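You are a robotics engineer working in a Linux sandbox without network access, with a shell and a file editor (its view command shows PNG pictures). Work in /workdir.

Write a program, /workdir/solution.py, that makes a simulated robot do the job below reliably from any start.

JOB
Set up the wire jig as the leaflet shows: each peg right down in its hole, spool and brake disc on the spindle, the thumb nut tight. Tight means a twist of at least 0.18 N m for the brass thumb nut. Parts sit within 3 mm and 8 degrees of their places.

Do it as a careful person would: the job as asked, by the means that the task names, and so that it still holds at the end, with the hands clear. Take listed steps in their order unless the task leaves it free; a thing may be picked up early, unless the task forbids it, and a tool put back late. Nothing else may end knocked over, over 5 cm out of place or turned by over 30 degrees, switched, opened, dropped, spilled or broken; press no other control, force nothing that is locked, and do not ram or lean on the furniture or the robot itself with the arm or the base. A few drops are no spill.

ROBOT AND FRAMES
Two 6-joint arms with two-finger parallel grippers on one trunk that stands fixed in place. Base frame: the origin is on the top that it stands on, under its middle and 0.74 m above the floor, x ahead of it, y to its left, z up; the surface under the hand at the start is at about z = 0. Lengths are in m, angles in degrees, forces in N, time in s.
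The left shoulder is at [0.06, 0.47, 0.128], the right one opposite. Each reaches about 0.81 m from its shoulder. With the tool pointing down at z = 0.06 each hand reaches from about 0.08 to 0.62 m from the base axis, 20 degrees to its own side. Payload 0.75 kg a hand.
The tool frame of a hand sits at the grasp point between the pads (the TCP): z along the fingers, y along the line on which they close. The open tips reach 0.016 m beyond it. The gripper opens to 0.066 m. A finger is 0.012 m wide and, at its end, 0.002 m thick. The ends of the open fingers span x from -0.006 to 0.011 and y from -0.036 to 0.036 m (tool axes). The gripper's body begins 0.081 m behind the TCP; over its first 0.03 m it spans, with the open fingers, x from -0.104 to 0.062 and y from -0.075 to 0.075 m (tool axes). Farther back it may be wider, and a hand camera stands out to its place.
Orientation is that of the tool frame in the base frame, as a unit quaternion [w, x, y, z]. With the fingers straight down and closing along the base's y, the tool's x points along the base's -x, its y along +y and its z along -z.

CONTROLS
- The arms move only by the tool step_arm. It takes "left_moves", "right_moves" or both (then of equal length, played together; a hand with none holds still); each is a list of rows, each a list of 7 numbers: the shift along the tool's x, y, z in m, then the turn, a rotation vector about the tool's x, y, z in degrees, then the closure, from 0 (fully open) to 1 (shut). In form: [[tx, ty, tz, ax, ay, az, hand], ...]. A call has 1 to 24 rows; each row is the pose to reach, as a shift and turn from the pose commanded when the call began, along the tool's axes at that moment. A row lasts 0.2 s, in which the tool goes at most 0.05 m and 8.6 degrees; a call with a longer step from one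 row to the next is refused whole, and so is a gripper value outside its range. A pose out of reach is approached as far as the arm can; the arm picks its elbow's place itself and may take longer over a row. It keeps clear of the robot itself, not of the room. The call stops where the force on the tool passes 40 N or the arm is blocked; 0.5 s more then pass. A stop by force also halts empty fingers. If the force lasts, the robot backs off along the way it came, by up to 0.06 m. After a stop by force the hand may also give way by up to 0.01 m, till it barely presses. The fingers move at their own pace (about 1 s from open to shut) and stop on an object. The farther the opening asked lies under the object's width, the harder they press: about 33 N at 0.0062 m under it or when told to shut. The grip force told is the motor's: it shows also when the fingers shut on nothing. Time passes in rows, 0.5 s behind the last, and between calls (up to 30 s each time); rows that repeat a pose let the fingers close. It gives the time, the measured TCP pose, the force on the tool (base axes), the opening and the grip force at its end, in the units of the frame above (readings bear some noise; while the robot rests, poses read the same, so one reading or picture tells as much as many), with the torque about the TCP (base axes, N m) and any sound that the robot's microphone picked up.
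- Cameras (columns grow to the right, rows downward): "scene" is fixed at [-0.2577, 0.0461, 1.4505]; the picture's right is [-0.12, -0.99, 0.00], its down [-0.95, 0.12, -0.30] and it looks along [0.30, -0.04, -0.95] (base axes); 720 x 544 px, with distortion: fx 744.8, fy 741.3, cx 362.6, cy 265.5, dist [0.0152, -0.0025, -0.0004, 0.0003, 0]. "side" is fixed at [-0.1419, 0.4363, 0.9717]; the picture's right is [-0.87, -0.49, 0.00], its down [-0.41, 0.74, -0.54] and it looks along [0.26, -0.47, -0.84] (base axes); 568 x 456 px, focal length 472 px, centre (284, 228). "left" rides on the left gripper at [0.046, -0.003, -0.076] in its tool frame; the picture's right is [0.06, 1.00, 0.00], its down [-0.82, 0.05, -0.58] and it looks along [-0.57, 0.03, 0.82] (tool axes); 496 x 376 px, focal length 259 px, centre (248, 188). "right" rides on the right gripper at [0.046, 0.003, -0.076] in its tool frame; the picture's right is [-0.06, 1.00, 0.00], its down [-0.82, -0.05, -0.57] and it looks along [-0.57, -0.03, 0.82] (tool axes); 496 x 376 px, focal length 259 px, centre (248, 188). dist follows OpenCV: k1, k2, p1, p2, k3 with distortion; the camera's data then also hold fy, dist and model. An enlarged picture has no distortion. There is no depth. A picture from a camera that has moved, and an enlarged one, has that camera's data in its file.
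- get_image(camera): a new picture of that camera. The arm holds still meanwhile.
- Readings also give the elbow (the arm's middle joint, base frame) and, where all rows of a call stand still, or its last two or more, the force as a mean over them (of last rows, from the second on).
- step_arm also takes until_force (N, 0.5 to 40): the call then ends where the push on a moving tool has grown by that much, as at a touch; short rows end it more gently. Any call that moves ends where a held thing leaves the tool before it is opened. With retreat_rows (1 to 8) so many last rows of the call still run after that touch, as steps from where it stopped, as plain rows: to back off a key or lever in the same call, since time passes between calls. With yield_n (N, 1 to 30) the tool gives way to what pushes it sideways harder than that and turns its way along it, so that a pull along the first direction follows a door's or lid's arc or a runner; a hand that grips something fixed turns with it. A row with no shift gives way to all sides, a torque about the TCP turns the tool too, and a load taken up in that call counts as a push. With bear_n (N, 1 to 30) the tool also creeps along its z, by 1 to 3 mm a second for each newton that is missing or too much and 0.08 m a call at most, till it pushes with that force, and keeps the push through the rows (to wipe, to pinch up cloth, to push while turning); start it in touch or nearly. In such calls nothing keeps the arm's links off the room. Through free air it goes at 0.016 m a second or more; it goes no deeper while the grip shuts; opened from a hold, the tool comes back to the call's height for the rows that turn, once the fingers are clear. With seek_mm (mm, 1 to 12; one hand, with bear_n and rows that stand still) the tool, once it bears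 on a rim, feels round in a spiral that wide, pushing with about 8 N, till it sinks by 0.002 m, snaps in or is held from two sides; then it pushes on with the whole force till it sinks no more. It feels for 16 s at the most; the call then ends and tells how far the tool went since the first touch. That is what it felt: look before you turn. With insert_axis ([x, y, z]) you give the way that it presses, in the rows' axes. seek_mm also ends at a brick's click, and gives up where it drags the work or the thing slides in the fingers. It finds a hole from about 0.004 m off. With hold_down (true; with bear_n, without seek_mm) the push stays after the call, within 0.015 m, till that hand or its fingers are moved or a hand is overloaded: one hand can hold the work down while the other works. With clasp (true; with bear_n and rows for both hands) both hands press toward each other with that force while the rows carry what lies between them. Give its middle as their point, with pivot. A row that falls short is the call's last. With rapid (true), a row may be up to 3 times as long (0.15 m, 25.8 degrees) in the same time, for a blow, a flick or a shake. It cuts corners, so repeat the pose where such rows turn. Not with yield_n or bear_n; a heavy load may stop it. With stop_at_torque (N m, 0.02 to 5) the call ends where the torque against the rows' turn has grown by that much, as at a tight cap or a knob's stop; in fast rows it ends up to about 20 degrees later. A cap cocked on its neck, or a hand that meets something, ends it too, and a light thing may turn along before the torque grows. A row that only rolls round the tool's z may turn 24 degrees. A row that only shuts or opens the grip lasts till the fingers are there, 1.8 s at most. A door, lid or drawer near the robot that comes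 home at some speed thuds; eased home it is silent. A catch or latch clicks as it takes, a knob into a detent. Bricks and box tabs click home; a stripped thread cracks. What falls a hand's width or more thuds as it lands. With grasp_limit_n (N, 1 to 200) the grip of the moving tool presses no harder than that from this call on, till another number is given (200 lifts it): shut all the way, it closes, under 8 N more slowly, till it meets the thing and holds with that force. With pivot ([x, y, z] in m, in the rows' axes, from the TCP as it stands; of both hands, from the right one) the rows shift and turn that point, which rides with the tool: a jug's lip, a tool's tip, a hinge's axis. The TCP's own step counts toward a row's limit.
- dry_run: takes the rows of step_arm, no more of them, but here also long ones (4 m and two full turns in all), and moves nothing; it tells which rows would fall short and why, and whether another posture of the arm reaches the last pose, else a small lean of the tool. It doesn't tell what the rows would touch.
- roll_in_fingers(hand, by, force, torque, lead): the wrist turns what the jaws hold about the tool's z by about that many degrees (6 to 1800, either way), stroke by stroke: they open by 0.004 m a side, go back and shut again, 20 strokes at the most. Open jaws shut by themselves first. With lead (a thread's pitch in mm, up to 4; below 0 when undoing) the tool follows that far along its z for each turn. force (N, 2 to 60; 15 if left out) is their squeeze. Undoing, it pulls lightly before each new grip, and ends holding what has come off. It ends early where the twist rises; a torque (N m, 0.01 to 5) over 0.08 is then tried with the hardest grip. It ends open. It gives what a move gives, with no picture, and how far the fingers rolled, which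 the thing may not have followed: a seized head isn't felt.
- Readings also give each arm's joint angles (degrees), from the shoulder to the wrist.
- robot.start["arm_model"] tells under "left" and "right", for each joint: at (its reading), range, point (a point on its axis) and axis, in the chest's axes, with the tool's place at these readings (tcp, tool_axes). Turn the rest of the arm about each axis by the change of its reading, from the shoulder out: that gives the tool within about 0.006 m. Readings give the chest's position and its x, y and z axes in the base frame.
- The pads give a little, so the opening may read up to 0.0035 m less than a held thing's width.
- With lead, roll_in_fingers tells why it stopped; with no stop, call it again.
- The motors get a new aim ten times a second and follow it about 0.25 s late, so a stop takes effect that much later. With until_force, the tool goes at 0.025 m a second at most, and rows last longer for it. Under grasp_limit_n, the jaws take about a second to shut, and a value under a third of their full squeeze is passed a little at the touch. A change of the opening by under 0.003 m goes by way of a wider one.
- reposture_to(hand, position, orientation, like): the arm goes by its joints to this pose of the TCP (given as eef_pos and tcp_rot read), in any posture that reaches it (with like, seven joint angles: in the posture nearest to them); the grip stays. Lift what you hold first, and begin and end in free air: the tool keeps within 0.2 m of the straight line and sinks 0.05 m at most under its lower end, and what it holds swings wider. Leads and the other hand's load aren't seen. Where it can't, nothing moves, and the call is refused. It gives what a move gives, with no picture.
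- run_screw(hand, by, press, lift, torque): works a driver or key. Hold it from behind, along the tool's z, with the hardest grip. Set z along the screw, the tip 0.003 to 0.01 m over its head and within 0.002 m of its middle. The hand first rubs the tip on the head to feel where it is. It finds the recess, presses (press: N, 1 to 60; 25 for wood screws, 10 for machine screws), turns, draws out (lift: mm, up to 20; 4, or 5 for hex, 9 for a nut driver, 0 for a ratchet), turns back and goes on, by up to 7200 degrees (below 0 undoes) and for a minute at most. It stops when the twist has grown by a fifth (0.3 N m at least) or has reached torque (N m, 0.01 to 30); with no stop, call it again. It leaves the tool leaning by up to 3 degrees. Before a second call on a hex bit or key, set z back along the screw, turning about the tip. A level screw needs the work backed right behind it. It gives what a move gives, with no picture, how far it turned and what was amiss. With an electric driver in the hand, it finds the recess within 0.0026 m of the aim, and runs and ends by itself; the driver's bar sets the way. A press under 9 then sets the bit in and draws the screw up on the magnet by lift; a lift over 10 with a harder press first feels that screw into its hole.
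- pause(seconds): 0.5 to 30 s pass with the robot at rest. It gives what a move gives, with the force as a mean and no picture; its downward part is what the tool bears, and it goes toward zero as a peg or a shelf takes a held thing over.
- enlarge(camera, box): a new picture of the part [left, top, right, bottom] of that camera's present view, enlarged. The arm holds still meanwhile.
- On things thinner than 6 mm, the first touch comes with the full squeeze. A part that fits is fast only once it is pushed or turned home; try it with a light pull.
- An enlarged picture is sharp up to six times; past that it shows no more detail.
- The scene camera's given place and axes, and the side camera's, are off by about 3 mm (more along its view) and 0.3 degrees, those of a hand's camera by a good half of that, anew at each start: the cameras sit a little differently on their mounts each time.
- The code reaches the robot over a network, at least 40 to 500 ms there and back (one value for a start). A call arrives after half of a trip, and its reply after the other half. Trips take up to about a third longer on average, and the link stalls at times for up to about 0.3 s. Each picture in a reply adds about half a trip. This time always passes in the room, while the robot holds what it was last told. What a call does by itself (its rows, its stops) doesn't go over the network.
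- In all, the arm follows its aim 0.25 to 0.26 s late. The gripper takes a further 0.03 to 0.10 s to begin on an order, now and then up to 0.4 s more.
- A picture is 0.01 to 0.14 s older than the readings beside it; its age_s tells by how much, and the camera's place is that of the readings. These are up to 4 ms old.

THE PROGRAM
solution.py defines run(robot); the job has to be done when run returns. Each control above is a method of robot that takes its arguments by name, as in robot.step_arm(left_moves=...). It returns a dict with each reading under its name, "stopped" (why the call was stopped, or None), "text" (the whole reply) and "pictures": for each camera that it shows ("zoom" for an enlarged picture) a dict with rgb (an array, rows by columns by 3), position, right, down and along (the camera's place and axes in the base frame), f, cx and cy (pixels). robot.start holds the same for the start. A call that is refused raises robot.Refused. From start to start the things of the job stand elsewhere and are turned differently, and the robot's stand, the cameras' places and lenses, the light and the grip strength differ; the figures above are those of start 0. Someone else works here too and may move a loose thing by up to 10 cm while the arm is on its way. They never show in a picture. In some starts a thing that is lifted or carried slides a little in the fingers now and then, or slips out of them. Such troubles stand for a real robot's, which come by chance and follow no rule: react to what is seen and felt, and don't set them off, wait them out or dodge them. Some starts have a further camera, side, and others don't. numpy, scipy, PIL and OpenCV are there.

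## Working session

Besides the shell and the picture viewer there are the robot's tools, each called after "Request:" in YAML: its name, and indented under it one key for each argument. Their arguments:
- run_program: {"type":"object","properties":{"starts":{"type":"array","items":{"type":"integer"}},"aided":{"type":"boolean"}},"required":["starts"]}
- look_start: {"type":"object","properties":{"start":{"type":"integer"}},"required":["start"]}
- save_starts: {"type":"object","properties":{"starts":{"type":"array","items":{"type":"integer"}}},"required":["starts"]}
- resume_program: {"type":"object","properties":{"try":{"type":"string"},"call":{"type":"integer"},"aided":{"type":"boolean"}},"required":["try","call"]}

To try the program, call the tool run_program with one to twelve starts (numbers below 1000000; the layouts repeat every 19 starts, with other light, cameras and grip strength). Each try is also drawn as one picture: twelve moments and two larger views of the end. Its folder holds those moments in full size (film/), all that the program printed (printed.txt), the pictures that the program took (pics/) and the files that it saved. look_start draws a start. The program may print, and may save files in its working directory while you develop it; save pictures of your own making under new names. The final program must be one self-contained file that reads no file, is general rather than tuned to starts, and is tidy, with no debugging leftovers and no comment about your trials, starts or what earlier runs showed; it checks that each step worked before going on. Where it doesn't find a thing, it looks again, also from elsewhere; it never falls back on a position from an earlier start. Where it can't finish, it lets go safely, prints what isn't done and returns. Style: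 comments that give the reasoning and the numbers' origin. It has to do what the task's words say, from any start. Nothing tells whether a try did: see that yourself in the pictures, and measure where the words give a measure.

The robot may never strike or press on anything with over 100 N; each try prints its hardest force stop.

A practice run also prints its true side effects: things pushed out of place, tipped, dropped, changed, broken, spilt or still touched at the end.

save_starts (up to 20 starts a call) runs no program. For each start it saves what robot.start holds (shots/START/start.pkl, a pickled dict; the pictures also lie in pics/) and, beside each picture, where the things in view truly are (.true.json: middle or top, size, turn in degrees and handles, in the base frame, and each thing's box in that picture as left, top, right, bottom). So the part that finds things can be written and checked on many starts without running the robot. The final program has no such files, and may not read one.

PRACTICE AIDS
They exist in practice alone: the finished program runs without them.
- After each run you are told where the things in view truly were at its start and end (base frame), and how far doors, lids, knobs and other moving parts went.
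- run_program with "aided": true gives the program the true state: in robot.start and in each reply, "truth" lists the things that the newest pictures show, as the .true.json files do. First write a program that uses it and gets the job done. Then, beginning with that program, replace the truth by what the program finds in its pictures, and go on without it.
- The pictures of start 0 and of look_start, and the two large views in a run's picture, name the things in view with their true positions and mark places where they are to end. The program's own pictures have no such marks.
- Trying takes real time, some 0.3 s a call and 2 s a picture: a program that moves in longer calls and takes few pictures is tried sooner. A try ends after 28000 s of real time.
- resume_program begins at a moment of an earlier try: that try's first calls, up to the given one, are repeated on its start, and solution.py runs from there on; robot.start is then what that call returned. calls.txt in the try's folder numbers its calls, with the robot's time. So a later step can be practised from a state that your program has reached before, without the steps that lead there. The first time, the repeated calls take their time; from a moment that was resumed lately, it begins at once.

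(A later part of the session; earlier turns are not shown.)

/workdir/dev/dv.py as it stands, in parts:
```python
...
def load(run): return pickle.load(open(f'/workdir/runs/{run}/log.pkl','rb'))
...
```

```bash
cd /workdir/dev; cat src/25_jig.py src/26_leaflet.py src/27_bench.py
```

```text
GRID = np.array([[i * PITCH, j * PITCH, 0.0] for j in range(-2, 3) for i in range(-2, 3)])


def dark_spots(rgb, size):
    """Middles of the roundish spots, up to `size` pixels wide, that are much darker than
    what lies round them."""
    grey = cv2.GaussianBlur(np.asarray(rgb, np.float32).mean(2), (0, 0), 0.7)
    n = 2 * int(size) + 1
    ground = cv2.morphologyEx(grey, cv2.MORPH_CLOSE, cv2.getStructuringElement(cv2.MORPH_ELLIPSE, (n, n)))
    dark = ((grey < 0.65 * ground) & (ground > 35)).astype(np.uint8)
    _, labels, stats, middles = cv2.connectedComponentsWithStats(dark)
    spots = []
    for k, (x, y, w, h, area) in enumerate(stats):
        if k and area >= 6 and x > 0 and y > 0 and x + w < grey.shape[1] and y + h < grey.shape[0]:
            spread = np.linalg.eigvalsh(np.cov(np.nonzero(labels[y:y + h, x:x + w] == k), bias=True)) + 1 / 12
            full = 4 * math.pi * math.sqrt(spread[0] * spread[1])    # an ellipse's area
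            if area > 0.93 * full and spread[0] > 0.1 * spread[1]:
                spots.append([*middles[k], 4 * math.sqrt(spread[1])])
    return np.array(spots).reshape(-1, 3)


def match(points, marks, tolerance):
    """Index pairs of the points that have a mark within the tolerance, and of those marks."""
    if not len(points) or not len(marks):
        return np.zeros(0, int), np.zeros(0, int)
    d = np.linalg.norm(points[:, None, :2] - marks[None, :, :2], axis=2)
    near = np.nonzero(d.min(1) < tolerance)[0]
    return near, d.argmin(1)[near]


def fit_lattice(marks, pitch, nodes, tolerance):
    """The level pose that lays most of the nodes on marks, and how many those are."""
    best, count = None, 0
    for middle in marks:
        d = marks - middle
        for step in d[np.abs(np.hypot(d[:, 0], d[:, 1]) - pitch) < tolerance]:
            R = rot([0, 0, math.atan2(step[1], step[0])])
            for node in nodes:
                T = pose(R, middle - R @ node)
                n = len(match(apply(T, nodes), marks, 2 * tolerance)[0])
                if n > count:
                    best, count = T, n
        if count == len(nodes):
            break
    for _ in range(2 if best is not None else 0):
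        i, j = match(apply(best, nodes), marks, 2 * tolerance)
        a, b = nodes[i] - nodes[i].mean(0), marks[j] - marks[j].mean(0)
        R = rot([0, 0, math.atan2(np.cross(a, b)[:, 2].sum(), (a * b).sum())])
        best, count = pose(R, marks[j].mean(0) - R @ nodes[i].mean(0)), len(i)
    return best, count


def find_jig(plan):
    """The plate's pose (x towards the spindle, origin in its middle hole), or None."""
    size = 2 * HOLE_R * plan.f[0] / (plan.eye[2] - PLATE_Z)
    spots = dark_spots(plan.rgb, 1.2 * size)
    spots = spots[np.abs(spots[:, 2] / size - 1) < 0.4]
    marks = plan.on_level(spots[:, :2], PLATE_Z)
    # Only spots with two neighbours a pitch away can be holes.
    d = np.linalg.norm(marks[:, None] - marks[None], axis=2)
    T, count = fit_lattice(marks[(np.abs(d - PITCH) < 1.5 * MM).sum(1) >= 2], PITCH, GRID, 1.5 * MM)
    if count < 21:      # with fewer, a whole row might be missing
        return None
    # The brown board shows beside the plate on the spindle's side only.
    board = [[x, y, BOARD_Z - PLATE_Z] for x in (0.115, 0.135, 0.15) for y in (-0.06, -0.045, 0.045, 0.06)]

    def brownness(T):
        rgb = plan.colours(apply(T, board))
        return np.median(rgb[:, 0] / rgb[:, 2])

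    return max((T @ pose(rot([0, 0, k * math.pi / 2]), [0, 0, 0]) for k in range(4)), key=brownness)


def camera_from_holes(view, holes, doubt):
    """The camera's true pose from the plate's holes, with its weight (inverse covariance), or
    None. view.T is the guess; where it puts the holes may be wrong by `doubt`."""
    spots = dark_spots(view.rgb, 0.06 * view.f[0])
    spots = spots[view.shows(spots[:, :2])]
    marks = view.on_level(spots[:, :2], PLATE_Z)
    width = spots[:, 2] / view.f[0] * ((marks - view.eye) @ view.T[:3, 2])
    sized = (width > HOLE_R) & (width < 3.2 * HOLE_R)
    spots, marks, guess = spots[sized, :2], marks[sized], view.T
    loose = np.r_[[doubt] * 3, [doubt / 0.25] * 3]

    def place(x):
        view.T = pose(rot(x[3:]) @ guess[:3, :3], guess[:3, 3] + x[:3])

    def misfit(x, i, j):
        place(x)
        return np.r_[(view.project(holes[j]) - spots[i]).ravel() / SPOT_NOISE, x / loose]

    shifts = [np.zeros(3)]
    if doubt > PITCH / 4 and len(marks):    # any hole near the most central spot may be its own
        mark = marks[np.linalg.norm(marks - np.median(marks, 0), axis=1).argmin()]
        shifts = [hole - mark for hole in holes if apart(hole, mark) < 2 * doubt]
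    best, top = None, 0
    for shift in shifts:
        x, fit = np.r_[shift, 0, 0, 0], None
        for tolerance in (min(PITCH / 4, 2 * doubt), 3 * MM, MM):
            place(x)
            i, j = match(view.on_level(spots, PLATE_Z), holes, tolerance)
            if len(i) < 3:
                fit = None
                break
            fit = least_squares(misfit, x, args=(i, j), loss="soft_l1", f_scale=2, x_scale=loose)
            x = fit.x
        if fit is not None:
            place(x)
            # Holes that should show and don't speak against a fit that is off by a row.
            score = len(i) - 0.5 * (view.shows(view.project(holes), 8).sum() - len(i)) * (len(shifts) > 1)
            if score > top:
                J = fit.jac[:-6]
                best, top = (view.T, J.T @ J, len(i)), score
    view.T = guess
    if best is None or (len(shifts) > 1 and top < 8):
        return None
    # However sharp the picture, the readings beside it have their rounding and noise.
    C, H, count = best
    noise = np.diag(np.r_[[0.15 * MM] * 3, [0.05 * DEG] * 3] ** -2)
    return C, H - H @ np.linalg.solve(H + noise, H), count
# The leaflet is an A3 sheet that leans back by 30 degrees. Its frame: the origin in the middle
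# of its lower edge, x to the right, y up the sheet. Drawn here, in mm: its border and its three
# dark pictures of the board. The last of them is the one "from above".
LEAFLET_SLOPE, LEAFLET_Z = 60 * DEG, 0.009
PANEL_LINES = [rectangle(85.8, 10, 182.6, 78), rectangle(91, 13.5, 153, 74.8)]
PANEL = Drawing(PANEL_LINES, 3 * MM)
LEAFLET = Drawing([rectangle(-210, 0, 210, 297), PANEL_LINES[0],
                   [(-40.6, 85.5), (55.4, 69.3), (40.6, 10), (-55.8, 27)],
                   [(-175.6, 260.3), (-78.8, 244), (-93.6, 185.4), (-190.4, 202)]], 15 * MM)
PANEL_MIDDLE, PANEL_SCALE = np.array([0.122, 0.0442, 0.0]), 0.361


def find_leaflet(view):
    """The leaflet's pose, or None. It stands ahead of the robot and faces it."""
    edges, R = Edges(view, blur=0.8), rot([0, 0, -math.pi / 2]) @ rot([LEAFLET_SLOPE, 0, 0])
    finds = [edges.fit(LEAFLET, pose(R, [x, y, LEAFLET_Z]), [0.05, 0.05, 0, 0, 0, 20 * DEG])
             for x in np.arange(0.27, 0.62, 0.08) for y in np.arange(-0.24, 0.25, 0.08)]
    score, T = edges.fit(LEAFLET, max(finds, key=lambda f: f[0])[1], [0.01, 0.01, 0.006, 0, 0, 2 * DEG])
    dbg('leaflet', score, sorted(round(float(f[0]), 2) for f in finds)[-4:])  # DBG
    return T if score > LEAFLET_SCORE else None


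def read_pattern(view, leaflet):
    """{hole's number: kind of peg} from the picture "from above", or None if it isn't clear."""
    score, T = Edges(view).fit(PANEL, leaflet, [0.015, 0.015, 0.015, 0, 0, 3 * DEG], leaflet[:3, :3])
    ring = np.array([heading(k * math.pi / 4) for k in range(8)])
    pattern = {}
    for hole, node in enumerate(PANEL_MIDDLE + PANEL_SCALE * GRID):
        # Printed radii in mm: a hole 1.1, a white peg 2.2, a red one 3.2, a black one 4.3.
        core, rim, plate = (np.median(view.colours(apply(T, node + r * MM * ring)), 0) for r in (0.5, 2.7, 5.5))
        core, rim = core / plate, rim / plate
        NODES.append((core, rim))  # DBG
        if rim[0] > 1.5 * rim[1]:
            pattern[hole] = RED
        elif rim.mean() < 0.6 and core.mean() < 0.6:
            pattern[hole] = BLACK
        elif core.mean() > 1.15:
            pattern[hole] = WHITE
        elif core.mean() > 0.95 or rim.mean() < 0.8:    # no empty hole either
            return None
    dbg('panel', score)  # DBG
    return pattern if score > 0.4 and pattern else None
BLOCK = Drawing([rectangle(-75, -75, 75, 75)], 6 * MM)


class Part:
    def __init__(self, kind, T, score=1.0):
        self.kind, self.T, self.score = kind, T, score

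    @property
    def middle(self):
        return apply(self.T, self.kind.middle)


def distinct(parts):
    """The parts by falling score, without those that overlap a better one."""
    kept = []
    for part in sorted(parts, key=lambda part: -part.score):
        if all(apart(part.middle, other.middle) > 0.9 * (part.kind.radius + other.kind.radius) for other in kept):
            kept.append(part)
    return kept


def lying(kind, way, place):
    """The pose of a part on its side at `place` on the ground, its top towards `way`."""
    R = rot([0, 0, way]) @ rot([0, math.pi / 2, 0])
    return pose(R, np.asarray(place) + kind.radius * UP - R @ kind.middle)


def coloured_like(view, kind, T):
    """Whether the colour at that pose fits the kind. The limits are wide, for colour casts
    and for gleams, which make black grey and brass white."""
    ring = np.array([heading(k * math.pi / 8) for k in range(16)])
    r, g, b = np.median(view.colours(apply(T, 0.65 * kind.radius * ring + (kind.height - 2 * MM) * UP)), 0)
    around = np.median(view.colours(apply(T, kind.middle) + (kind.radius + 15 * MM) * ring).mean(1))
    light, grey = (r + g + b) / 3 / around, max(r, g, b) < 1.5 * min(r, g, b) + 8
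    COL[:] = [r, g, b, light]  # DBG
    return {BLACK: grey and light < 1.0, SPOOL: grey and light < 1.2, WHITE: grey and light > 0.45,
            RED: r > 1.3 * g and b > 0.65 * g, DISC: b > 1.2 * r,
            NUT: g > 0.65 * r and (r > 1.3 * b or light > 1.0)}[kind]


def box_gap(points, T, low, high):
    """Signed distances of points from a box."""
    local = apply(inverse(T), points)
    d = np.maximum(low - local, local - high)
    return np.linalg.norm(np.maximum(d, 0), axis=1) + np.minimum(d.max(1), 0)


def post_gap(points, T, radius, bottom, top):
    """Signed distances of points from a cylinder round the z axis of T."""
    x, y, z = apply(inverse(T), points).T
    side, end = np.hypot(x, y) - radius, np.maximum(bottom - z, z - top)
    return np.hypot(np.maximum(side, 0), np.maximum(end, 0)) + np.minimum(np.maximum(side, end), 0)


class Bench:
    """What stands on the table, as far as it has been seen."""

    def __init__(self, shoulders):
        self.jig = self.leaflet = self.block = None
        self.loose, self.fitted = [], []
        # The trunk is a pole on a foot; each arm stands on a drum on a flat plate.
        self.posts = [(np.eye(4), 0.022, 0, 1), (np.eye(4), 0.05, 0, 0.06)]
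        for shoulder in shoulders:
            foot = pose(np.eye(3), at_height(shoulder, 0))
            self.posts += [(foot, 0.058, 0, 0.17), (foot, 0.105, 0, 0.02)]

    @property
    def holes(self):
        return apply(self.jig, GRID)

    @property
    def spindle(self):
        return pose(np.eye(3), at_height(apply(self.jig, [SPINDLE_X, 0, 0]), COLLAR_Z))

    def slabs(self):
        """The plate, the peg block and the jig's board as boxes, the highest first."""
        slabs = []
        if self.jig is not None:
            slabs += [(self.jig, [-0.086, -0.086, -1], [0.086, 0.086, 0]),
                      (self.jig, [-0.100, -0.100, -1], [0.168, 0.092, BOARD_Z - PLATE_Z])]
        if self.block is not None:
            slabs.insert(1, (self.block, [-BLOCK_HALF, -BLOCK_HALF, -1], [BLOCK_HALF, BLOCK_HALF, 0]))
        return slabs

    def gaps(self, points, but=()):
        """Each point's distance from the nearest thing, the parts `but` left out."""
        gaps = [points[:, 2]] + [box_gap(points, *slab) for slab in self.slabs()]
        gaps += [post_gap(points, *post) for post in self.posts]
        gaps += [post_gap(points, part.T, part.kind.radius, part.kind.tip[2], part.kind.height)
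                 for part in self.loose + self.fitted if part not in but]
        if self.jig is not None:
            gaps.append(post_gap(points, self.spindle, 0.005, 0, SPINDLE.height))
        if self.leaflet is not None:
            gaps.append(box_gap(points, self.leaflet, [-0.215, -0.01, -0.2], [0.215, 0.3, 0.004]))
        return np.min(gaps, axis=0)

    def rest(self, view, kind, T):
        """A pose found on the table's level, moved along the line of sight onto what is there."""
        middle = apply(T, kind.middle)
        for frame, low, high in self.slabs():
            raised = view.on_level(view.project(middle), middle[2] + frame[2, 3] + high[2])
            if box_gap(at_height(raised, 0)[None], frame, low, high)[0] < 0:
                return shifted(T, raised - middle)
        return T

    def open_ground(self, plan):
        """The pixels of a view from above in which a loose part might show."""
        mask = 1 - plan.hidden
        if self.leaflet is not None:
            sheet = plan.project(apply(self.leaflet, [[x, y, 0] for x in (-0.21, 0.21) for y in (0, 0.297)]))
            cv2.fillConvexPoly(mask, cv2.convexHull(sheet.clip(-2e4, 2e4).astype(np.int32)), 0)
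        taken = [(T[:3, 3], radius) for T, radius, _, _ in self.posts]
        taken += [(part.middle, part.kind.radius) for part in self.fitted] + [(self.spindle[:3, 3], 0.012)]
        for place, radius in taken:
            cv2.circle(mask, [int(v) for v in plan.project(place)], int(radius * plan.f[0] / plan.eye[2]), 0, -1)
        return mask > 0

    def spot_block(self, edges):
        poses = [pose(rot([0, 0, k * 2 * DEG]), BLOCK_Z * UP) for k in range(45)]
        allowed = self.open_ground(edges.view)
        finds = [edges.fit(BLOCK, T, [3 * MM, 3 * MM, 0, 0, 0, 2 * DEG]) for T in edges.search(BLOCK, poses, allowed, 3)]
        dbg('block', [round(float(f[0]), 2) for f in finds])  # DBG
        score, T = max(finds, key=lambda find: find[0], default=(0, None))
        return T if score > 0.45 else None

    def spot(self, edges, kind, on_side, least=0.3):
        """The parts of a kind that a view from above seems to show, the likeliest first."""
        view, parts = edges.view, []
        poses = [lying(kind, k * math.pi / 12, np.zeros(3)) for k in range(24)] if on_side else [np.eye(4)]
        for T in edges.search(kind, poses, self.open_ground(view), 14):
            reach = 0.5 * kind.height       # seen askew, its foot may have been taken for its top
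            score, T = edges.fit(kind, self.rest(view, kind, T), [reach, reach, 0, 0, 0, on_side * 15 * DEG])
            ok = coloured_like(view, kind, T); SPOTS.append((kind, on_side, score, T, ok, list(COL)))  # DBG
            if score > least and coloured_like(view, kind, T):
                parts.append(Part(kind, T, score))
        return distinct(parts)
```

```bash
cd /workdir/dev; cat src/30_arm.py dbg.py dv.py x.py a17.py a18.py e6.py
```

```text
class Chain:
    """The arm's kinematics as the motors read them, from robot.start["arm_model"]."""

    def __init__(self, start, side):
        model = start["arm_model"][side]
        self.used = [k for k, axis in enumerate(model["axis"]) if any(axis)]
        chest = pose(np.array(start["chest axes"]).T, start["chest position"])
        self.at = np.radians(model["at"])[self.used]
        self.limits = np.radians(model["range"])[self.used]
        self.points = apply(chest, np.array(model["point"])[self.used])
        self.axes = [unit(chest[:3, :3] @ model["axis"][k]) for k in self.used]
        axes = Rotation.from_matrix(np.array(model["tool_axes"]).T).as_matrix()
        self.tool = chest @ pose(axes, model["tcp"])
        self.shoulder = self.points[1]

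    def frames(self, q):
        """The tool's pose, and a point on each joint's axis with that axis."""
        G, points, axes = np.eye(4), [], []
        for axis, point, turn in zip(self.axes, self.points, q - self.at):
            axes.append(G[:3, :3] @ axis)
            points.append(G[:3, :3] @ point + G[:3, 3])
            R = rot(axis * turn)
            G = G @ pose(R, point - R @ point)
        return G @ self.tool, np.array(points), np.array(axes)

    def forward(self, q):
        return self.frames(q)[0]

    def solve(self, T, q):
        """Joint angles near q that give the pose T, or None (Newton's method)."""
        for _ in range(25):
            F, points, axes = self.frames(q)
            error = np.r_[T[:3, 3] - F[:3, 3], rotvec(T[:3, :3] @ F[:3, :3].T)]
            if np.abs(error).max() < 1e-5:
                return q
            J = np.vstack([np.cross(axes, F[:3, 3] - points).T, axes.T])
            step = np.linalg.solve(J.T @ J + 1e-6 * np.eye(6), J.T @ error)
            q = q + step * min(1, 0.5 / np.abs(step).max())
        return None

    def posture(self, T):
        """The elbow-up posture for the pose T, or None if it isn't well within reach."""
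        wrist = T[:3, 3] - WRIST_TO_TCP * T[:3, 2]
        if not NEAR_REACH < np.linalg.norm(wrist - self.shoulder) < FAR_REACH:
            return None
        q = np.radians([0.0, 10.0, 85.0, 0.0, 85.0, 0.0])
        for joint, way in ((0, wrist - self.shoulder), (5, -T[:3, 0])):
            F, _, axes = self.frames(q)
            now = F[:3, 3] - self.shoulder if joint == 0 else -F[:3, 0]
            q[joint] += wrap(math.atan2(way[1], way[0]) - math.atan2(now[1], now[0])) * np.sign(axes[joint][2])
        q = self.solve(T, q)
        if q is None:
            return None
        q = wrap(q)
        inside = (q > self.limits[:, 0] + LIMIT_MARGIN) & (q < self.limits[:, 1] - LIMIT_MARGIN)
        return q if inside.all() and q[4] > 2 * LIMIT_MARGIN else None


class Arm:
    """One arm. All poses that go in and out are true ones, in the jig's world: the
    difference from the readings is learnt from what the hand's camera sees."""

    # Spread of the unknowns: 6 joint zeros, the camera's place and turn on the hand, the
    # arm's place in the scene camera's world, and the droop of 4 joints per metre of lever.
    PRIOR = np.r_[[3 * DEG] * 6, [2 * MM] * 3, [0.2 * DEG] * 3, 10 * MM, 10 * MM, 2 * MM,
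                  1.5 * DEG, 1.5 * DEG, 3 * DEG, 3 * DEG]

    def __init__(self, robot, side):
        self.robot, self.side = robot, side
        self.chain = Chain(robot.start, side)
        self.mount = inverse(self.chain.tool) @ View(robot.start["pictures"][side]).T
        self.errors, self.sightings = np.zeros(len(self.PRIOR)), []
        self.note(robot.start)
        self.aim, self.rested = self.q + SAG, False
        self.closure = 1 - self.width / FULL_OPENING
        self.camera_size = np.array(robot.start["pictures"][side]["rgb"].shape[1::-1])
        self.blank = robot.start["pictures"][side]

    def note(self, reply):
        """Keep the readings of a reply. The pose is told more finely than the joints."""
        self.reply, side = reply, self.side
        w, x, y, z = reply[side + "_tcp_rot"]
        T = pose(Rotation.from_quat([x, y, z, w]).as_matrix(), reply[side + "_eef_pos"])
        told = np.radians(reply[side + "_joint angles"])[self.chain.used]
        fine = self.chain.solve(T, told)
        self.q = told if fine is None or np.abs(fine - told).max() > DEG else fine
        self.width = reply[side + "_grip_width"]
        return reply

    # ---- readings and truth

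    def levers(self, q):
        """The lever of the hand's weight about each of the four middle joints."""
        T, points, axes = self.chain.frames(q)
        return np.cross(axes, T[:3, 3] - 0.6 * WRIST_TO_TCP * T[:3, 2] - points)[1:5, 2]

    def joint_errors(self, q):
        return self.errors[:6] + np.r_[0, self.errors[15:] * self.levers(q), 0]

    def true_pose(self, q):
        return shifted(self.chain.forward(q + self.joint_errors(q)), self.errors[12:15])

    @property
    def T(self):
        return self.true_pose(self.q)

    @property
    def camera(self):
        """The camera's true pose in the tool's frame."""
        return pose(rot(self.errors[9:12]) @ self.mount[:3, :3], self.mount[:3, 3] + self.errors[6:9])

    def joints_for(self, T, near=None):
        """The joint readings at which the tool truly has the pose T, or None."""
        T = shifted(T, -self.errors[12:15])
        q = self.chain.posture(T) if near is None else self.chain.solve(T, near + self.joint_errors(near))
        return None if q is None else q - self.joint_errors(q - self.joint_errors(q))

    def learn(self, C, weight):
        """Take in that the camera now truly has the pose C; `weight` is the inverse of that
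        pose's covariance. All sightings so far are fitted anew (Gauss-Newton)."""
        self.sightings.append((self.q.copy(), self.levers(self.q), C, weight))
        for _ in range(3):
            H, g = np.diag(self.PRIOR ** -2), -self.errors * self.PRIOR ** -2
            for q, levers, seen, W in self.sightings:
                T, points, axes = self.chain.frames(q + self.errors[:6] + np.r_[0, self.errors[15:] * levers, 0])
                model = T @ self.camera
                J = np.zeros((6, len(g)))
                J[:, :6] = np.vstack([np.cross(axes, model[:3, 3] - points).T, axes.T])
                J[:3, 6:9] = J[3:, 9:12] = T[:3, :3]
                J[:3, 12:15] = np.eye(3)
                J[:, 15:] = J[:, 1:5] * levers
                miss = np.r_[seen[:3, 3] - model[:3, 3] - self.errors[12:15],
                             rotvec(seen[:3, :3] @ model[:3, :3].T)]
                H, g = H + J.T @ W @ J, g + J.T @ W @ miss
            self.errors = self.errors + np.linalg.solve(H, g)

    # ---- seeing

    def frame(self, picture):
        """A View of a picture of this hand, at the camera's true pose, the fingers masked."""
        view = View(picture)
        view.T = self.camera
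        for sign in (1, -1):
            outline = view.project(FINGER_OUTLINE * [1, sign, 1] + [0, sign * self.width / 2, 0])
            cv2.fillConvexPoly(view.hidden, cv2.convexHull(outline.clip(-2e4, 2e4).astype(np.int32)), 1)
        view.T = self.T @ self.camera
        return view

    def look(self, at=None):
        """A new picture, enlarged round the points `at` if they are given."""
        if not self.rested:
            self.note(self.robot.pause(seconds=0.5))    # the joints creep a little after a move
            self.rested = True
        if at is None:
            picture = self.robot.get_image(camera=self.side)["pictures"][self.side]
        else:
            box = self.frame(self.blank).box_round(at)
            picture = self.robot.enlarge(camera=self.side, box=box)["pictures"]["zoom"]
        view = self.frame(picture)
        keep_view(self, view, picture)  # DBG
        return view

    # ---- moving

    def send(self, aims, **options):
        """One step_arm call through these joint aims. Rows count from the pose last commanded."""
        origin = inverse(self.chain.forward(self.aim))
        rows = []
        for aim in aims:
            D = origin @ self.chain.forward(aim)
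            rows.append([float(v) for v in (*D[:3, 3], *np.degrees(rotvec(D[:3, :3])), self.closure)])
        before = self.q
        reply = self.note(self.robot.step_arm(**{self.side + "_moves": rows}, **options))
        self.rested = False
        keep_move(self, before, aims, options)  # DBG
        self.aim = np.array(aims[-1])
        if reply["stopped"]:
            self.aim = np.clip(self.aim, self.q + SAG - FRICTION, self.q + SAG + FRICTION)
        return reply

    def follow(self, path, free=True, **options):
        """Move through these joint readings. A joint moves only once its aim leads it by its
        friction, so each aim is put that far ahead, in the way that the joint has to go."""
        aims, aim, q = [], self.aim.copy(), self.q.copy()
        way, run = np.zeros(6), np.zeros(6)
        for goal in path:
            moving = np.abs(goal - q) > STILL
            new = np.where(moving, np.sign(goal - q), way)
            run = np.where(new == way, run, 0) + np.where(moving, np.abs(goal - q), 0)
            way, q = new, np.where(moving, goal, q)
            ahead = q + SAG + way * FRICTION
            A, B = self.chain.forward(aim), self.chain.forward(ahead)
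            n = max(1, math.ceil(np.linalg.norm(A[:3, 3] - B[:3, 3]) / ROW_SHIFT),
                    math.ceil(np.linalg.norm(rotvec(A[:3, :3].T @ B[:3, :3])) / ROW_TURN))
            aims += [aim + (ahead - aim) * (k + 1) / n for k in range(n)]
            aim = ahead
        for k in range(0, len(aims), MOST_ROWS):
            reply = self.send(aims[k:k + MOST_ROWS], **options)
            if reply["stopped"]:
                return reply["stopped"]
        if free:
            # The commanded pose is never told; a joint's miss shows how far the reckoning is off.
            self.aim = self.aim + ADAPT * (self.q - q)
        return None

    def line(self, goals, step):
        """Joint readings along straight lines through these true poses, a row per `step`."""
        path, A, q = [], self.T, self.q
        for B in goals:
            n = max(1, math.ceil(np.linalg.norm(A[:3, 3] - B[:3, 3]) / step),
                    math.ceil(np.linalg.norm(rotvec(A[:3, :3].T @ B[:3, :3])) / (0.7 * ROW_TURN)))
            for k in range(n):
                q = self.joints_for(between(A, B, (k + 1) / n), q)
                if q is None:
                    raise Trouble("the arm doesn't reach there")
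                path.append(q)
            A = B
        return path

    def slide(self, *goals, step=0.015, **options):
        return self.follow(self.line(goals, step), **options)

    def miss(self, goal, point):
        """How far a point of the tool is from where the goal pose has it."""
        return apply(goal, point) - apply(self.T, point)

    def settle(self, goal, point, tolerance, tries=4):
        """Correct until a point of the tool is where the goal pose has it, within `tolerance`
        sideways and twice that in height."""
        for _ in range(tries):
            miss = self.miss(goal, point)
            if math.hypot(*miss[:2]) < tolerance and abs(miss[2]) < 2 * tolerance:
                return True
            if self.slide(goal):
                return False
        return False

    def grip(self, width, **options):
        """Open or shut the fingers to that width, with the arm still."""
        self.closure = float(np.clip(1 - width / FULL_OPENING, 0, 1))
        return self.send([self.aim] * 2, **options)


class Trouble(Exception):
    """A step didn't work; the caller lets go safely and tries again."""
# ---- development logging
import pickle as _pickle, time as _time
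LOG = []
def keep_view(arm, view, picture):
    LOG.append(dict(kind='pic', side=arm.side, pic=picture, T=view.T.copy(), tool=arm.T, q=arm.q.copy(), width=arm.width, hidden=view.hidden, cam=arm.camera, tag=TAG[0], time=arm.reply['time']))
def keep_move(arm, before, aims, options):
    LOG.append(dict(kind='move', side=arm.side, before=before, aim0=arm.aim.copy(), aims=np.array(aims), q=arm.q.copy(), T=arm.T, options=options, tag=TAG[0], r={k: v for k, v in arm.reply.items() if k != 'pictures'}))
TAG = ['']
def dbg(*a):
    print(*[np.array2string(x, precision=2, suppress_small=True, max_line_width=200) if isinstance(x, np.ndarray) else (f'{x:.2f}' if isinstance(x, float) else x) for x in a], flush=True)
def save_log():
    _pickle.dump(LOG, open('log.pkl', 'wb'))
COL, SPOTS, NODES = [], [], []
import sys,pickle; sys.path.insert(0,'/workdir/dev')
from lib import *
from mont import mont
np.set_printoptions(precision=2,suppress=True,linewidth=200)
def load(run): return pickle.load(open(f'/workdir/runs/{run}/log.pkl','rb'))
def view_of(e,mask=True):
    v=View(e['pic']); v.T=e['T']
    if mask and 'hidden' in e: v.hidden=e['hidden']
    return v
def draw(v,items,edges=None,text='',gain=None):
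    im=v.rgb[...,::-1].astype(np.float32); im=(255*(im.clip(0,255)/255)**0.7).astype(np.uint8).copy()
    if edges is not None: im[edges.far.min(0)==0]=(255,128,0)
    for s,T in items:
        p,t=s.outline(apply(inverse(T),v.eye))
        for u in v.project(apply(T,p)): cv2.circle(im,(int(round(u[0])),int(round(u[1]))),1,(0,255,0),-1)
    cv2.putText(im,text,(4,16),0,.5,(0,255,255),1)
    return im

def crop(v,p,r,k):
    u=v.project(p); x,y=int(u[0]-r),int(u[1]-r)
    rgb=cv2.resize(np.ascontiguousarray(v.rgb[max(y,0):y+2*r,max(x,0):x+2*r]),None,fx=k,fy=k,interpolation=cv2.INTER_NEAREST); x,y=max(x,0),max(y,0)
    w=View(dict(rgb=rgb,f=v.f[0]*k,cx=(v.c[0]+.5-x)*k,cy=(v.c[1]+.5-y)*k,right=v.T[:3,0],down=v.T[:3,1],along=v.T[:3,2],position=v.eye)); return w,(x,y)
def drawcrop(E,kind,T,r=35,k=5,text=''):
    w,(x,y)=crop(E.view,apply(T,kind.middle),r,k)
    class F: pass
    f=F(); f.far=cv2.resize(np.ascontiguousarray(E.far[:,y:y+2*r,x:x+2*r].min(0)),None,fx=k,fy=k,interpolation=cv2.INTER_NEAREST)[None].copy()
    f.far=f.far[:,:w.size[1],:w.size[0]]; f.far[:,::2]=1
    return draw(w,[(kind,T)],f,text)
def extra(r):
    return ' | '.join(l for l in r['text'].split('\n') if not l.startswith(('left_','right_','chest','time','left joints','right joints')))
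def swing(arm,T):
    q=arm.joints_for(T); A=arm.T
    n=int(max(2,np.linalg.norm(A[:3,3]-T[:3,3])/0.03,np.abs(q-arm.q).max()/(6*DEG)))+1
    return arm.follow([arm.q+(q-arm.q)*(k+1)/n for k in range(n)])
def prelude(robot,side='left'):
    L=Arm(robot,side)
    v=View(robot.start['pictures']['scene'])
    z=View(robot.enlarge(camera='scene',box=v.box_round([[.05,.13,0],[.3,-.2,0],[.05,-.2,0],[.3,.13,0]]))['pictures']['zoom'])
    jig=find_jig(Plan([z],(0,-.25),(.4,.2),0.02,0.001)); dbg(jig[:3,3]*1e3,jig[:3,0]*100)
    holes=apply(jig,GRID); c=jig[:3,3]; d=c-L.chain.shoulder; az=math.atan2(d[1],d[0])
    swing(L,pose(fingers_down(az),at_height(c-0.2*heading(az),0.22)))
    for k,(yaw,lean,back,zz) in enumerate([(0,-10,0,.17),(50,0,0,.10),(-50,15,0,.10),(0,20,.07,.11),(0,-10,-.03,.09)]):
        swing(L,pose(fingers_down(az+yaw*DEG,lean*DEG),at_height(c-back*heading(az),zz)))
        v=L.look(); C,W,n=camera_from_holes(v,holes,0.025 if k==0 else 0.006); L.learn(C,W)
    return L,jig,holes
def pick(L,p,r,lean):
    d=p-L.chain.shoulder; R=fingers_down(math.atan2(d[1],d[0]),lean*DEG); g=np.array([.0025,0,.0])
    G=pose(R,p-[0,0,0.008]-R@[.0025,0,.007]); L.closure=1-(2*r+.016)/.066
    TAG[0]='find'; swing(L,shifted(G,[0,0,.055])); v=L.look()
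    P=Plan([v],p[:2]-.035,p[:2]+.035,.039,.0005); s,p2=P.circles(r,.039,.3)[0]
    G=pose(R,p2-[0,0,0.008]-R@[.0025,0,.007]); TAG[0]='down'
    L.slide(shifted(G,[0,0,.02])); dbg('miss',L.miss(shifted(G,[0,0,.02]),g)*1e3)
    L.slide(G,step=.007); dbg('miss',L.miss(G,g)*1e3); L.settle(G,g,.001); dbg('miss',L.miss(G,g)*1e3)
    L.grip(0); dbg('width',L.width*1e3,L.miss(G,g)*1e3)
    tip=apply(inverse(L.T),p2-[0,0,.029]); tip[1]=0; axis=L.T[:3,:3].T@UP; axis[1]=0
    TAG[0]='lift'; G=L.T
    L.slide(shifted(G,[0,0,.016]),step=.004); L.slide(shifted(G,[0,0,.06]))
    return tip,axis
from dv import *
import time
ims=[]
for s in (1,2,3,12):
    L=load(f'005_start{s}'); vs=[View(e['pic']) for e in L if e.get('tag')=='tile']; e=[e for e in L if e.get('tag')=='scene'][0]; sc=View(e['pic'])
    t=time.time(); P=from_above(vs,*AREA,.0007); E=Edges(P,1.0); t1=time.time()
    B=Bench([[.06,.47,.128],[.06,-.47,.128]]); B.jig=find_jig(P); t2=time.time(); B.leaflet=find_leaflet(sc); t3=time.time(); B.block=B.spot_block(E); t4=time.time()
    print('start',s,B.jig[:3,3]*1e3,B.block[:3,3]*1e3,'%.1f %.1f %.1f %.1f'%(t1-t,t2-t1,t3-t2,t4-t3)); items=[]
    for kind,side in [(k,False) for k in (BLACK,RED,WHITE,SPOOL,DISC,NUT)]+[(k,True) for k in (BLACK,RED,WHITE)]:
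        SPOTS.clear(); t=time.time(); ps=B.spot(E,kind,side)
        print(kind.name.ljust(10),side,'%.1fs'%(time.time()-t),' '.join('%.2f%s'%(x[2],'*' if x[4] else '') for x in sorted(SPOTS,key=lambda x:-x[2])[:9]))
        items+=[(kind,p.T) for p in ps if p.score>.5]
    ims.append(cv2.rotate(draw(P,items+[(BLOCK,B.block)],E),cv2.ROTATE_90_COUNTERCLOCKWISE))
mont(ims[2:3],'/tmp/m.png',1,1700,1100)
from dv import *
s=3
L=load(f'005_start{s}'); vs=[View(e['pic']) for e in L if e.get('tag')=='tile']; e=[e for e in L if e.get('tag')=='scene'][0]; sc=View(e['pic'])
P=from_above(vs,*AREA,.0007); E=Edges(P,1.0)
B=Bench([[.06,.47,.128],[.06,-.47,.128]]); B.jig=find_jig(P); B.leaflet=find_leaflet(sc); B.block=B.spot_block(E)
B.spot(E,WHITE,True); S=sorted(SPOTS,key=lambda x:-x[2])[:10]
ims=[drawcrop(E,x[0],x[3],text='%.2f %s'%(x[2],x[4])) for x in S]
SPOTS.clear(); B.spot(E,WHITE,False); S=sorted(SPOTS,key=lambda x:-x[2])[:5]
ims+=[drawcrop(E,x[0],x[3],text='%.2f %s'%(x[2],x[4])) for x in S]
mont(ims,'/tmp/m.png',5,350,350)
def run(robot):
  try:
    truth=robot.start['truth']; L,jig,holes=prelude(robot); r=.006
    t=[t for t in truth if 'white' in t['name']][1]
    tip,axis=pick(L,at_height(t['centre'],.039),r,0)
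    hole=holes[11]; d=hole-L.chain.shoulder; R=fingers_down(math.atan2(d[1],d[0]),-math.atan2(axis[0],-axis[2])); dbg('tip',tip*1e3)
    H=pose(R,hole-R@tip); swing(L,shifted(H,[0,0,.05])); L.slide(shifted(H,[0,0,.015]))
    TAG[0]='hover'; v=L.look(); C,W,n=camera_from_holes(v,holes,0.003); dbg('cal',n,(C-v.T)[:3,3]*1e3); L.learn(C,W)
    box=lambda: apply(L.T,[tip+axis*a+[b*(r+.004),e*(r+.004),0] for a in(-.005,.031) for b in(-1,1) for e in (-1,1)])
    L.look(at=box())
    rng=np.random.default_rng(1); bias=np.zeros(3)
    for k in range(40):
        TAG[0]='poke'; G=shifted(H,-bias)
        L.slide(shifted(G,[0,0,.007]),step=.005); up=-L.miss(H,tip)
        L.slide(shifted(G,[0,0,-.004]),step=.003,free=False); m=-L.miss(H,tip); dbg('poke',k,up*1e3,m*1e3,L.reply['left_contact_force'])
        bias[:2]+=0.25*m[:2]
        if k%10==0: L.look(at=box())
  finally: save_log()
```

View /workdir/start0/pics/000_scene.png

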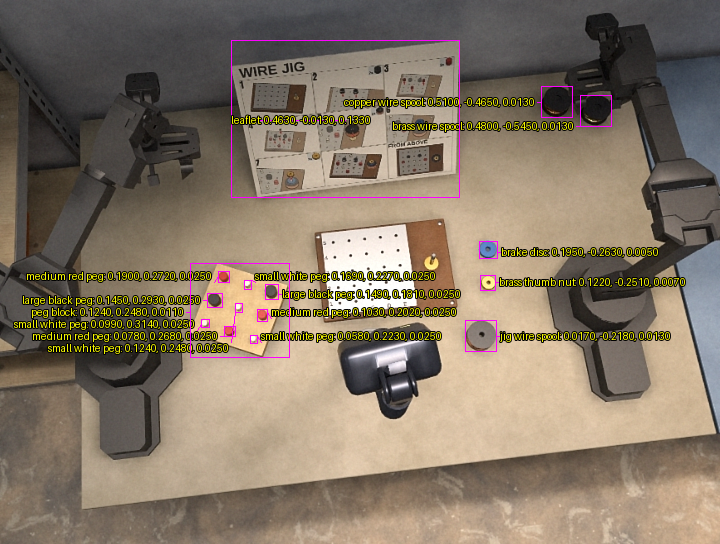

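```bash
cd /workdir; python3 - <<'E'
import json,glob,collections
for s in range(19):
    t=json.load(open(f'shots/{s}/pics/000_scene.true.json'))
    items=t if isinstance(t,list) else t.get('things',t)
    if s==0: print(json.dumps(items)[:900])
    c=collections.Counter(i['name'] for i in items)
    g=lambda n:[(round(i['centre'][0],2),round(i['centre'][1],2)) for i in items if i['name']==n]
    print(s,c['large black peg'],c['medium red peg'],c['small white peg'],'blk',g('peg block'),'sp',g('jig wire spool'),'d',g('brake disc'),'n',g('brass thumb nut'),'lf',g('leaflet'),[k for k in c if k not in('large black peg','medium red peg','small white peg','peg block','jig wire spool','brake disc','brass thumb nut','leaflet','copper wire spool','brass wire spool')], len(glob.glob(f'shots/{s}/pics/*side.png')))
E
cat dev/mont.py; ls runs; cat dev/e7.py
```

```text
[{"name": "large black peg", "centre": [0.145, 0.293, 0.025], "size": [0.024, 0.024, 0.029], "yaw": -115.0, "tilt": 0, "foot_top_z": [0.01, 0.039], "box": [207, 293, 222, 307]}, {"name": "large black peg", "centre": [0.149, 0.181, 0.025], "size": [0.024, 0.024, 0.029], "yaw": -115.0, "tilt": 0, "foot_top_z": [0.01, 0.039], "box": [265, 284, 278, 299]}, {"name": "medium red peg", "centre": [0.078, 0.268, 0.025], "size": [0.018, 0.018, 0.029], "yaw": -115.0, "tilt": 0, "foot_top_z": [0.01, 0.039], "box": [224, 326, 235, 336]}, {"name": "medium red peg", "centre": [0.19, 0.272, 0.025], "size": [0.018, 0.018, 0.029], "yaw": -115.0, "tilt": 0, "foot_top_z": [0.01, 0.039], "box": [218, 271, 229, 282]}, {"name": "medium red peg", "centre": [0.103, 0.202, 0.025], "size": [0.018, 0.018, 0.029], "yaw": -115.0, "tilt": 0, "foot_top_z": [0.01, 0.039], "box": [257, 309, 267, 321]}, {"name": "small wh
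0 2 3 4 blk [(0.12, 0.25)] sp [(0.02, -0.22)] d [(0.2, -0.26)] n [(0.12, -0.25)] lf [(0.46, -0.01)] [] 1
1 2 3 4 blk [(0.15, 0.24)] sp [(0.06, -0.32)] d [(0.25, -0.23)] n [(0.33, -0.27)] lf [] [] 1
2 2 3 4 blk [(0.24, 0.22)] sp [(0.14, -0.3)] d [(0.31, -0.25)] n [(0.29, -0.35)] lf [(0.55, -0.04)] [] 1
3 2 3 4 blk [(0.34, 0.26)] sp [(0.2, -0.32)] d [(0.37, -0.32)] n [(0.21, -0.43)] lf [(0.54, -0.06)] [] 1
4 2 3 4 blk [(0.18, 0.25)] sp [(0.25, -0.27)] d [(0.37, -0.22)] n [(0.45, -0.4)] lf [(0.53, -0.07)] [] 1
5 2 3 4 blk [(0.24, 0.18)] sp [(0.13, -0.2)] d [(0.32, -0.26)] n [(0.47, -0.42)] lf [(0.56, 0.03)] [] 1
6 2 3 4 blk [(0.31, 0.36)] sp [(0.17, -0.12)] d [(0.32, -0.17)] n [(0.21, -0.21)] lf [(0.51, -0.07)] [] 1
7 2 3 4 blk [(0.28, 0.25)] sp [(0.07, -0.31)] d [(0.35, -0.3)] n [(0.22, -0.24)] lf [] ['stepped side panel'] 1
8 2 3 4 blk [(0.28, 0.3)] sp [(0.34, -0.21)] d [(0.44, -0.27)] n [(0.43, -0.33)] lf [] ['black earring card'] 1
9 2 3 4 blk [(0.3, 0.23)] sp [(0.1, -0.26)] d [(0.28, -0.25)] n [(0.32, -0.35)] lf [] [] 1
10 2 3 4 blk [(0.33, 0.27)] sp [(0.09, -0.24)] d [(0.42, -0.27)] n [(0.3, -0.37)] lf [] [] 1
11 2 3 4 blk [(0.32, 0.28)] sp [(0.12, -0.17)] d [(0.29, -0.24)] n [(0.19, -0.31)] lf [] [] 1
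12 2 3 4 blk [(0.32, 0.18)] sp [(0.17, -0.32)] d [(0.27, -0.32)] n [(0.28, -0.25)] lf [(0.49, -0.15)] [] 1
13 2 3 4 blk [(0.22, 0.22)] sp [(0.11, -0.21)] d [(0.34, -0.27)] n [(0.39, -0.36)] lf [(0.54, 0.07)] [] 1
14 2 3 4 blk [(0.16, 0.28)] sp [(0.11, -0.27)] d [(0.34, -0.28)] n [(0.24, -0.27)] lf [] ['stepped side panel'] 1
15 2 3 4 blk [(0.42, 0.3)] sp [(0.27, -0.17)] d [(0.45, -0.13)] n [(0.47, -0.33)] lf [] ['panel block'] 1
16 2 3 4 blk [(0.11, 0.21)] sp [(0.11, -0.24)] d [(0.34, -0.33)] n [(0.04, -0.3)] lf [(0.39, -0.08)] [] 1
17 2 3 4 blk [(0.25, 0.22)] sp [(0.18, -0.18)] d [(0.37, -0.25)] n [(0.47, -0.42)] lf [(0.57, 0.0)] [] 1
18 2 3 4 blk [(0.27, 0.25)] sp [(0.24, -0.26)] d [(0.32, -0.3)] n [(0.4, -0.39)] lf [(0.56, -0.12)] [] 1
import sys,cv2,numpy as np,os
def mont(files,out,cols=3,w=496,h=376):
    ims=[]
    for f in files:
        im=cv2.imread(f) if isinstance(f,str) else f
        s=min(w/im.shape[1],h/im.shape[0]); im=cv2.resize(im,None,fx=s,fy=s,interpolation=cv2.INTER_AREA)
        c=np.zeros((h,w,3),np.uint8); c[:im.shape[0],:im.shape[1]]=im[:h,:w]
        if isinstance(f,str): cv2.putText(c,os.path.basename(f)[:-4],(5,15),0,0.5,(0,255,255),1)
        ims.append(c)
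    while len(ims)%cols: ims.append(ims[0]*0)
    cv2.imwrite(out,np.vstack([np.hstack(ims[i:i+cols]) for i in range(0,len(ims),cols)]))
if __name__=='__main__': mont(sys.argv[2:],'/tmp/m.png',int(sys.argv[1]))
002_start0
003_start0
004_start0
005_start1
005_start12
005_start2
005_start3
006_start0
007_start0
008_start0
009_start0
def run(robot):
  try:
    truth=robot.start['truth']; A,jig,holes=prelude(robot,'right'); dbg(A.errors[:6]/DEG,A.errors[6:9]*1e3,A.errors[12:15]*1e3)
    sp=apply(jig,[SPINDLE_X,0,0]); d=sp-A.chain.shoulder; az=math.atan2(d[1],d[0]); LOG.append(dict(kind='jig',jig=jig))
    cube=lambda p,r,h: [at_height(p,z)+[a*r,b*r,0] for z in (0,h) for a in(-1,1) for b in(-1,1)]
    for yaw,lean,back,z in [(0,0,.02,.11),(70,25,.03,.10),(-60,30,.03,.09)]:
        swing(A,pose(fingers_down(az+yaw*DEG,lean*DEG),at_height(sp-back*heading(az+yaw*DEG),z)))
        TAG[0]='spindle'; v=A.look(); f=camera_from_holes(v,holes,.004)
        if f: dbg('cal',f[2],(f[0]-v.T)[:3,3]*1e3); A.learn(*f[:2])
        A.look(at=cube(sp,.02,.085))
    for name,r,h in [('jig wire spool',.028,.026),('brake',.018,.01),('thumb',.014,.014)]:
        p=np.array([t for t in truth if name in t['name']][0]['centre'])+[.008,-.004,0]; d=p-A.chain.shoulder; az=math.atan2(d[1],d[0])
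        for yaw,lean,back,z in [(0,0,.0,.07),(60,25,.02,.06)]:
            swing(A,shifted(A.T,[0,0,.04])); TAG[0]=name
            swing(A,pose(fingers_down(az+yaw*DEG,lean*DEG),at_height(p-back*heading(az+yaw*DEG),z)))
            A.look(at=cube(p,r+.004,h))
  finally: save_log()
```

```bash
cd /workdir; python3 - <<'E'
import cv2,numpy as np
ims=[cv2.resize(cv2.imread(f'shots/{s}/pics/000_scene.png'),(400,302),interpolation=cv2.INTER_AREA) for s in range(19)]
for s,i in enumerate(ims): cv2.putText(i,str(s),(5,20),0,.7,(0,255,255),2)
ims.append(ims[0]*0)
cv2.imwrite('/tmp/m.png',np.vstack([np.hstack(ims[r*5:r*5+5]) for r in range(4)]))
E
```

```text
(no output)
```

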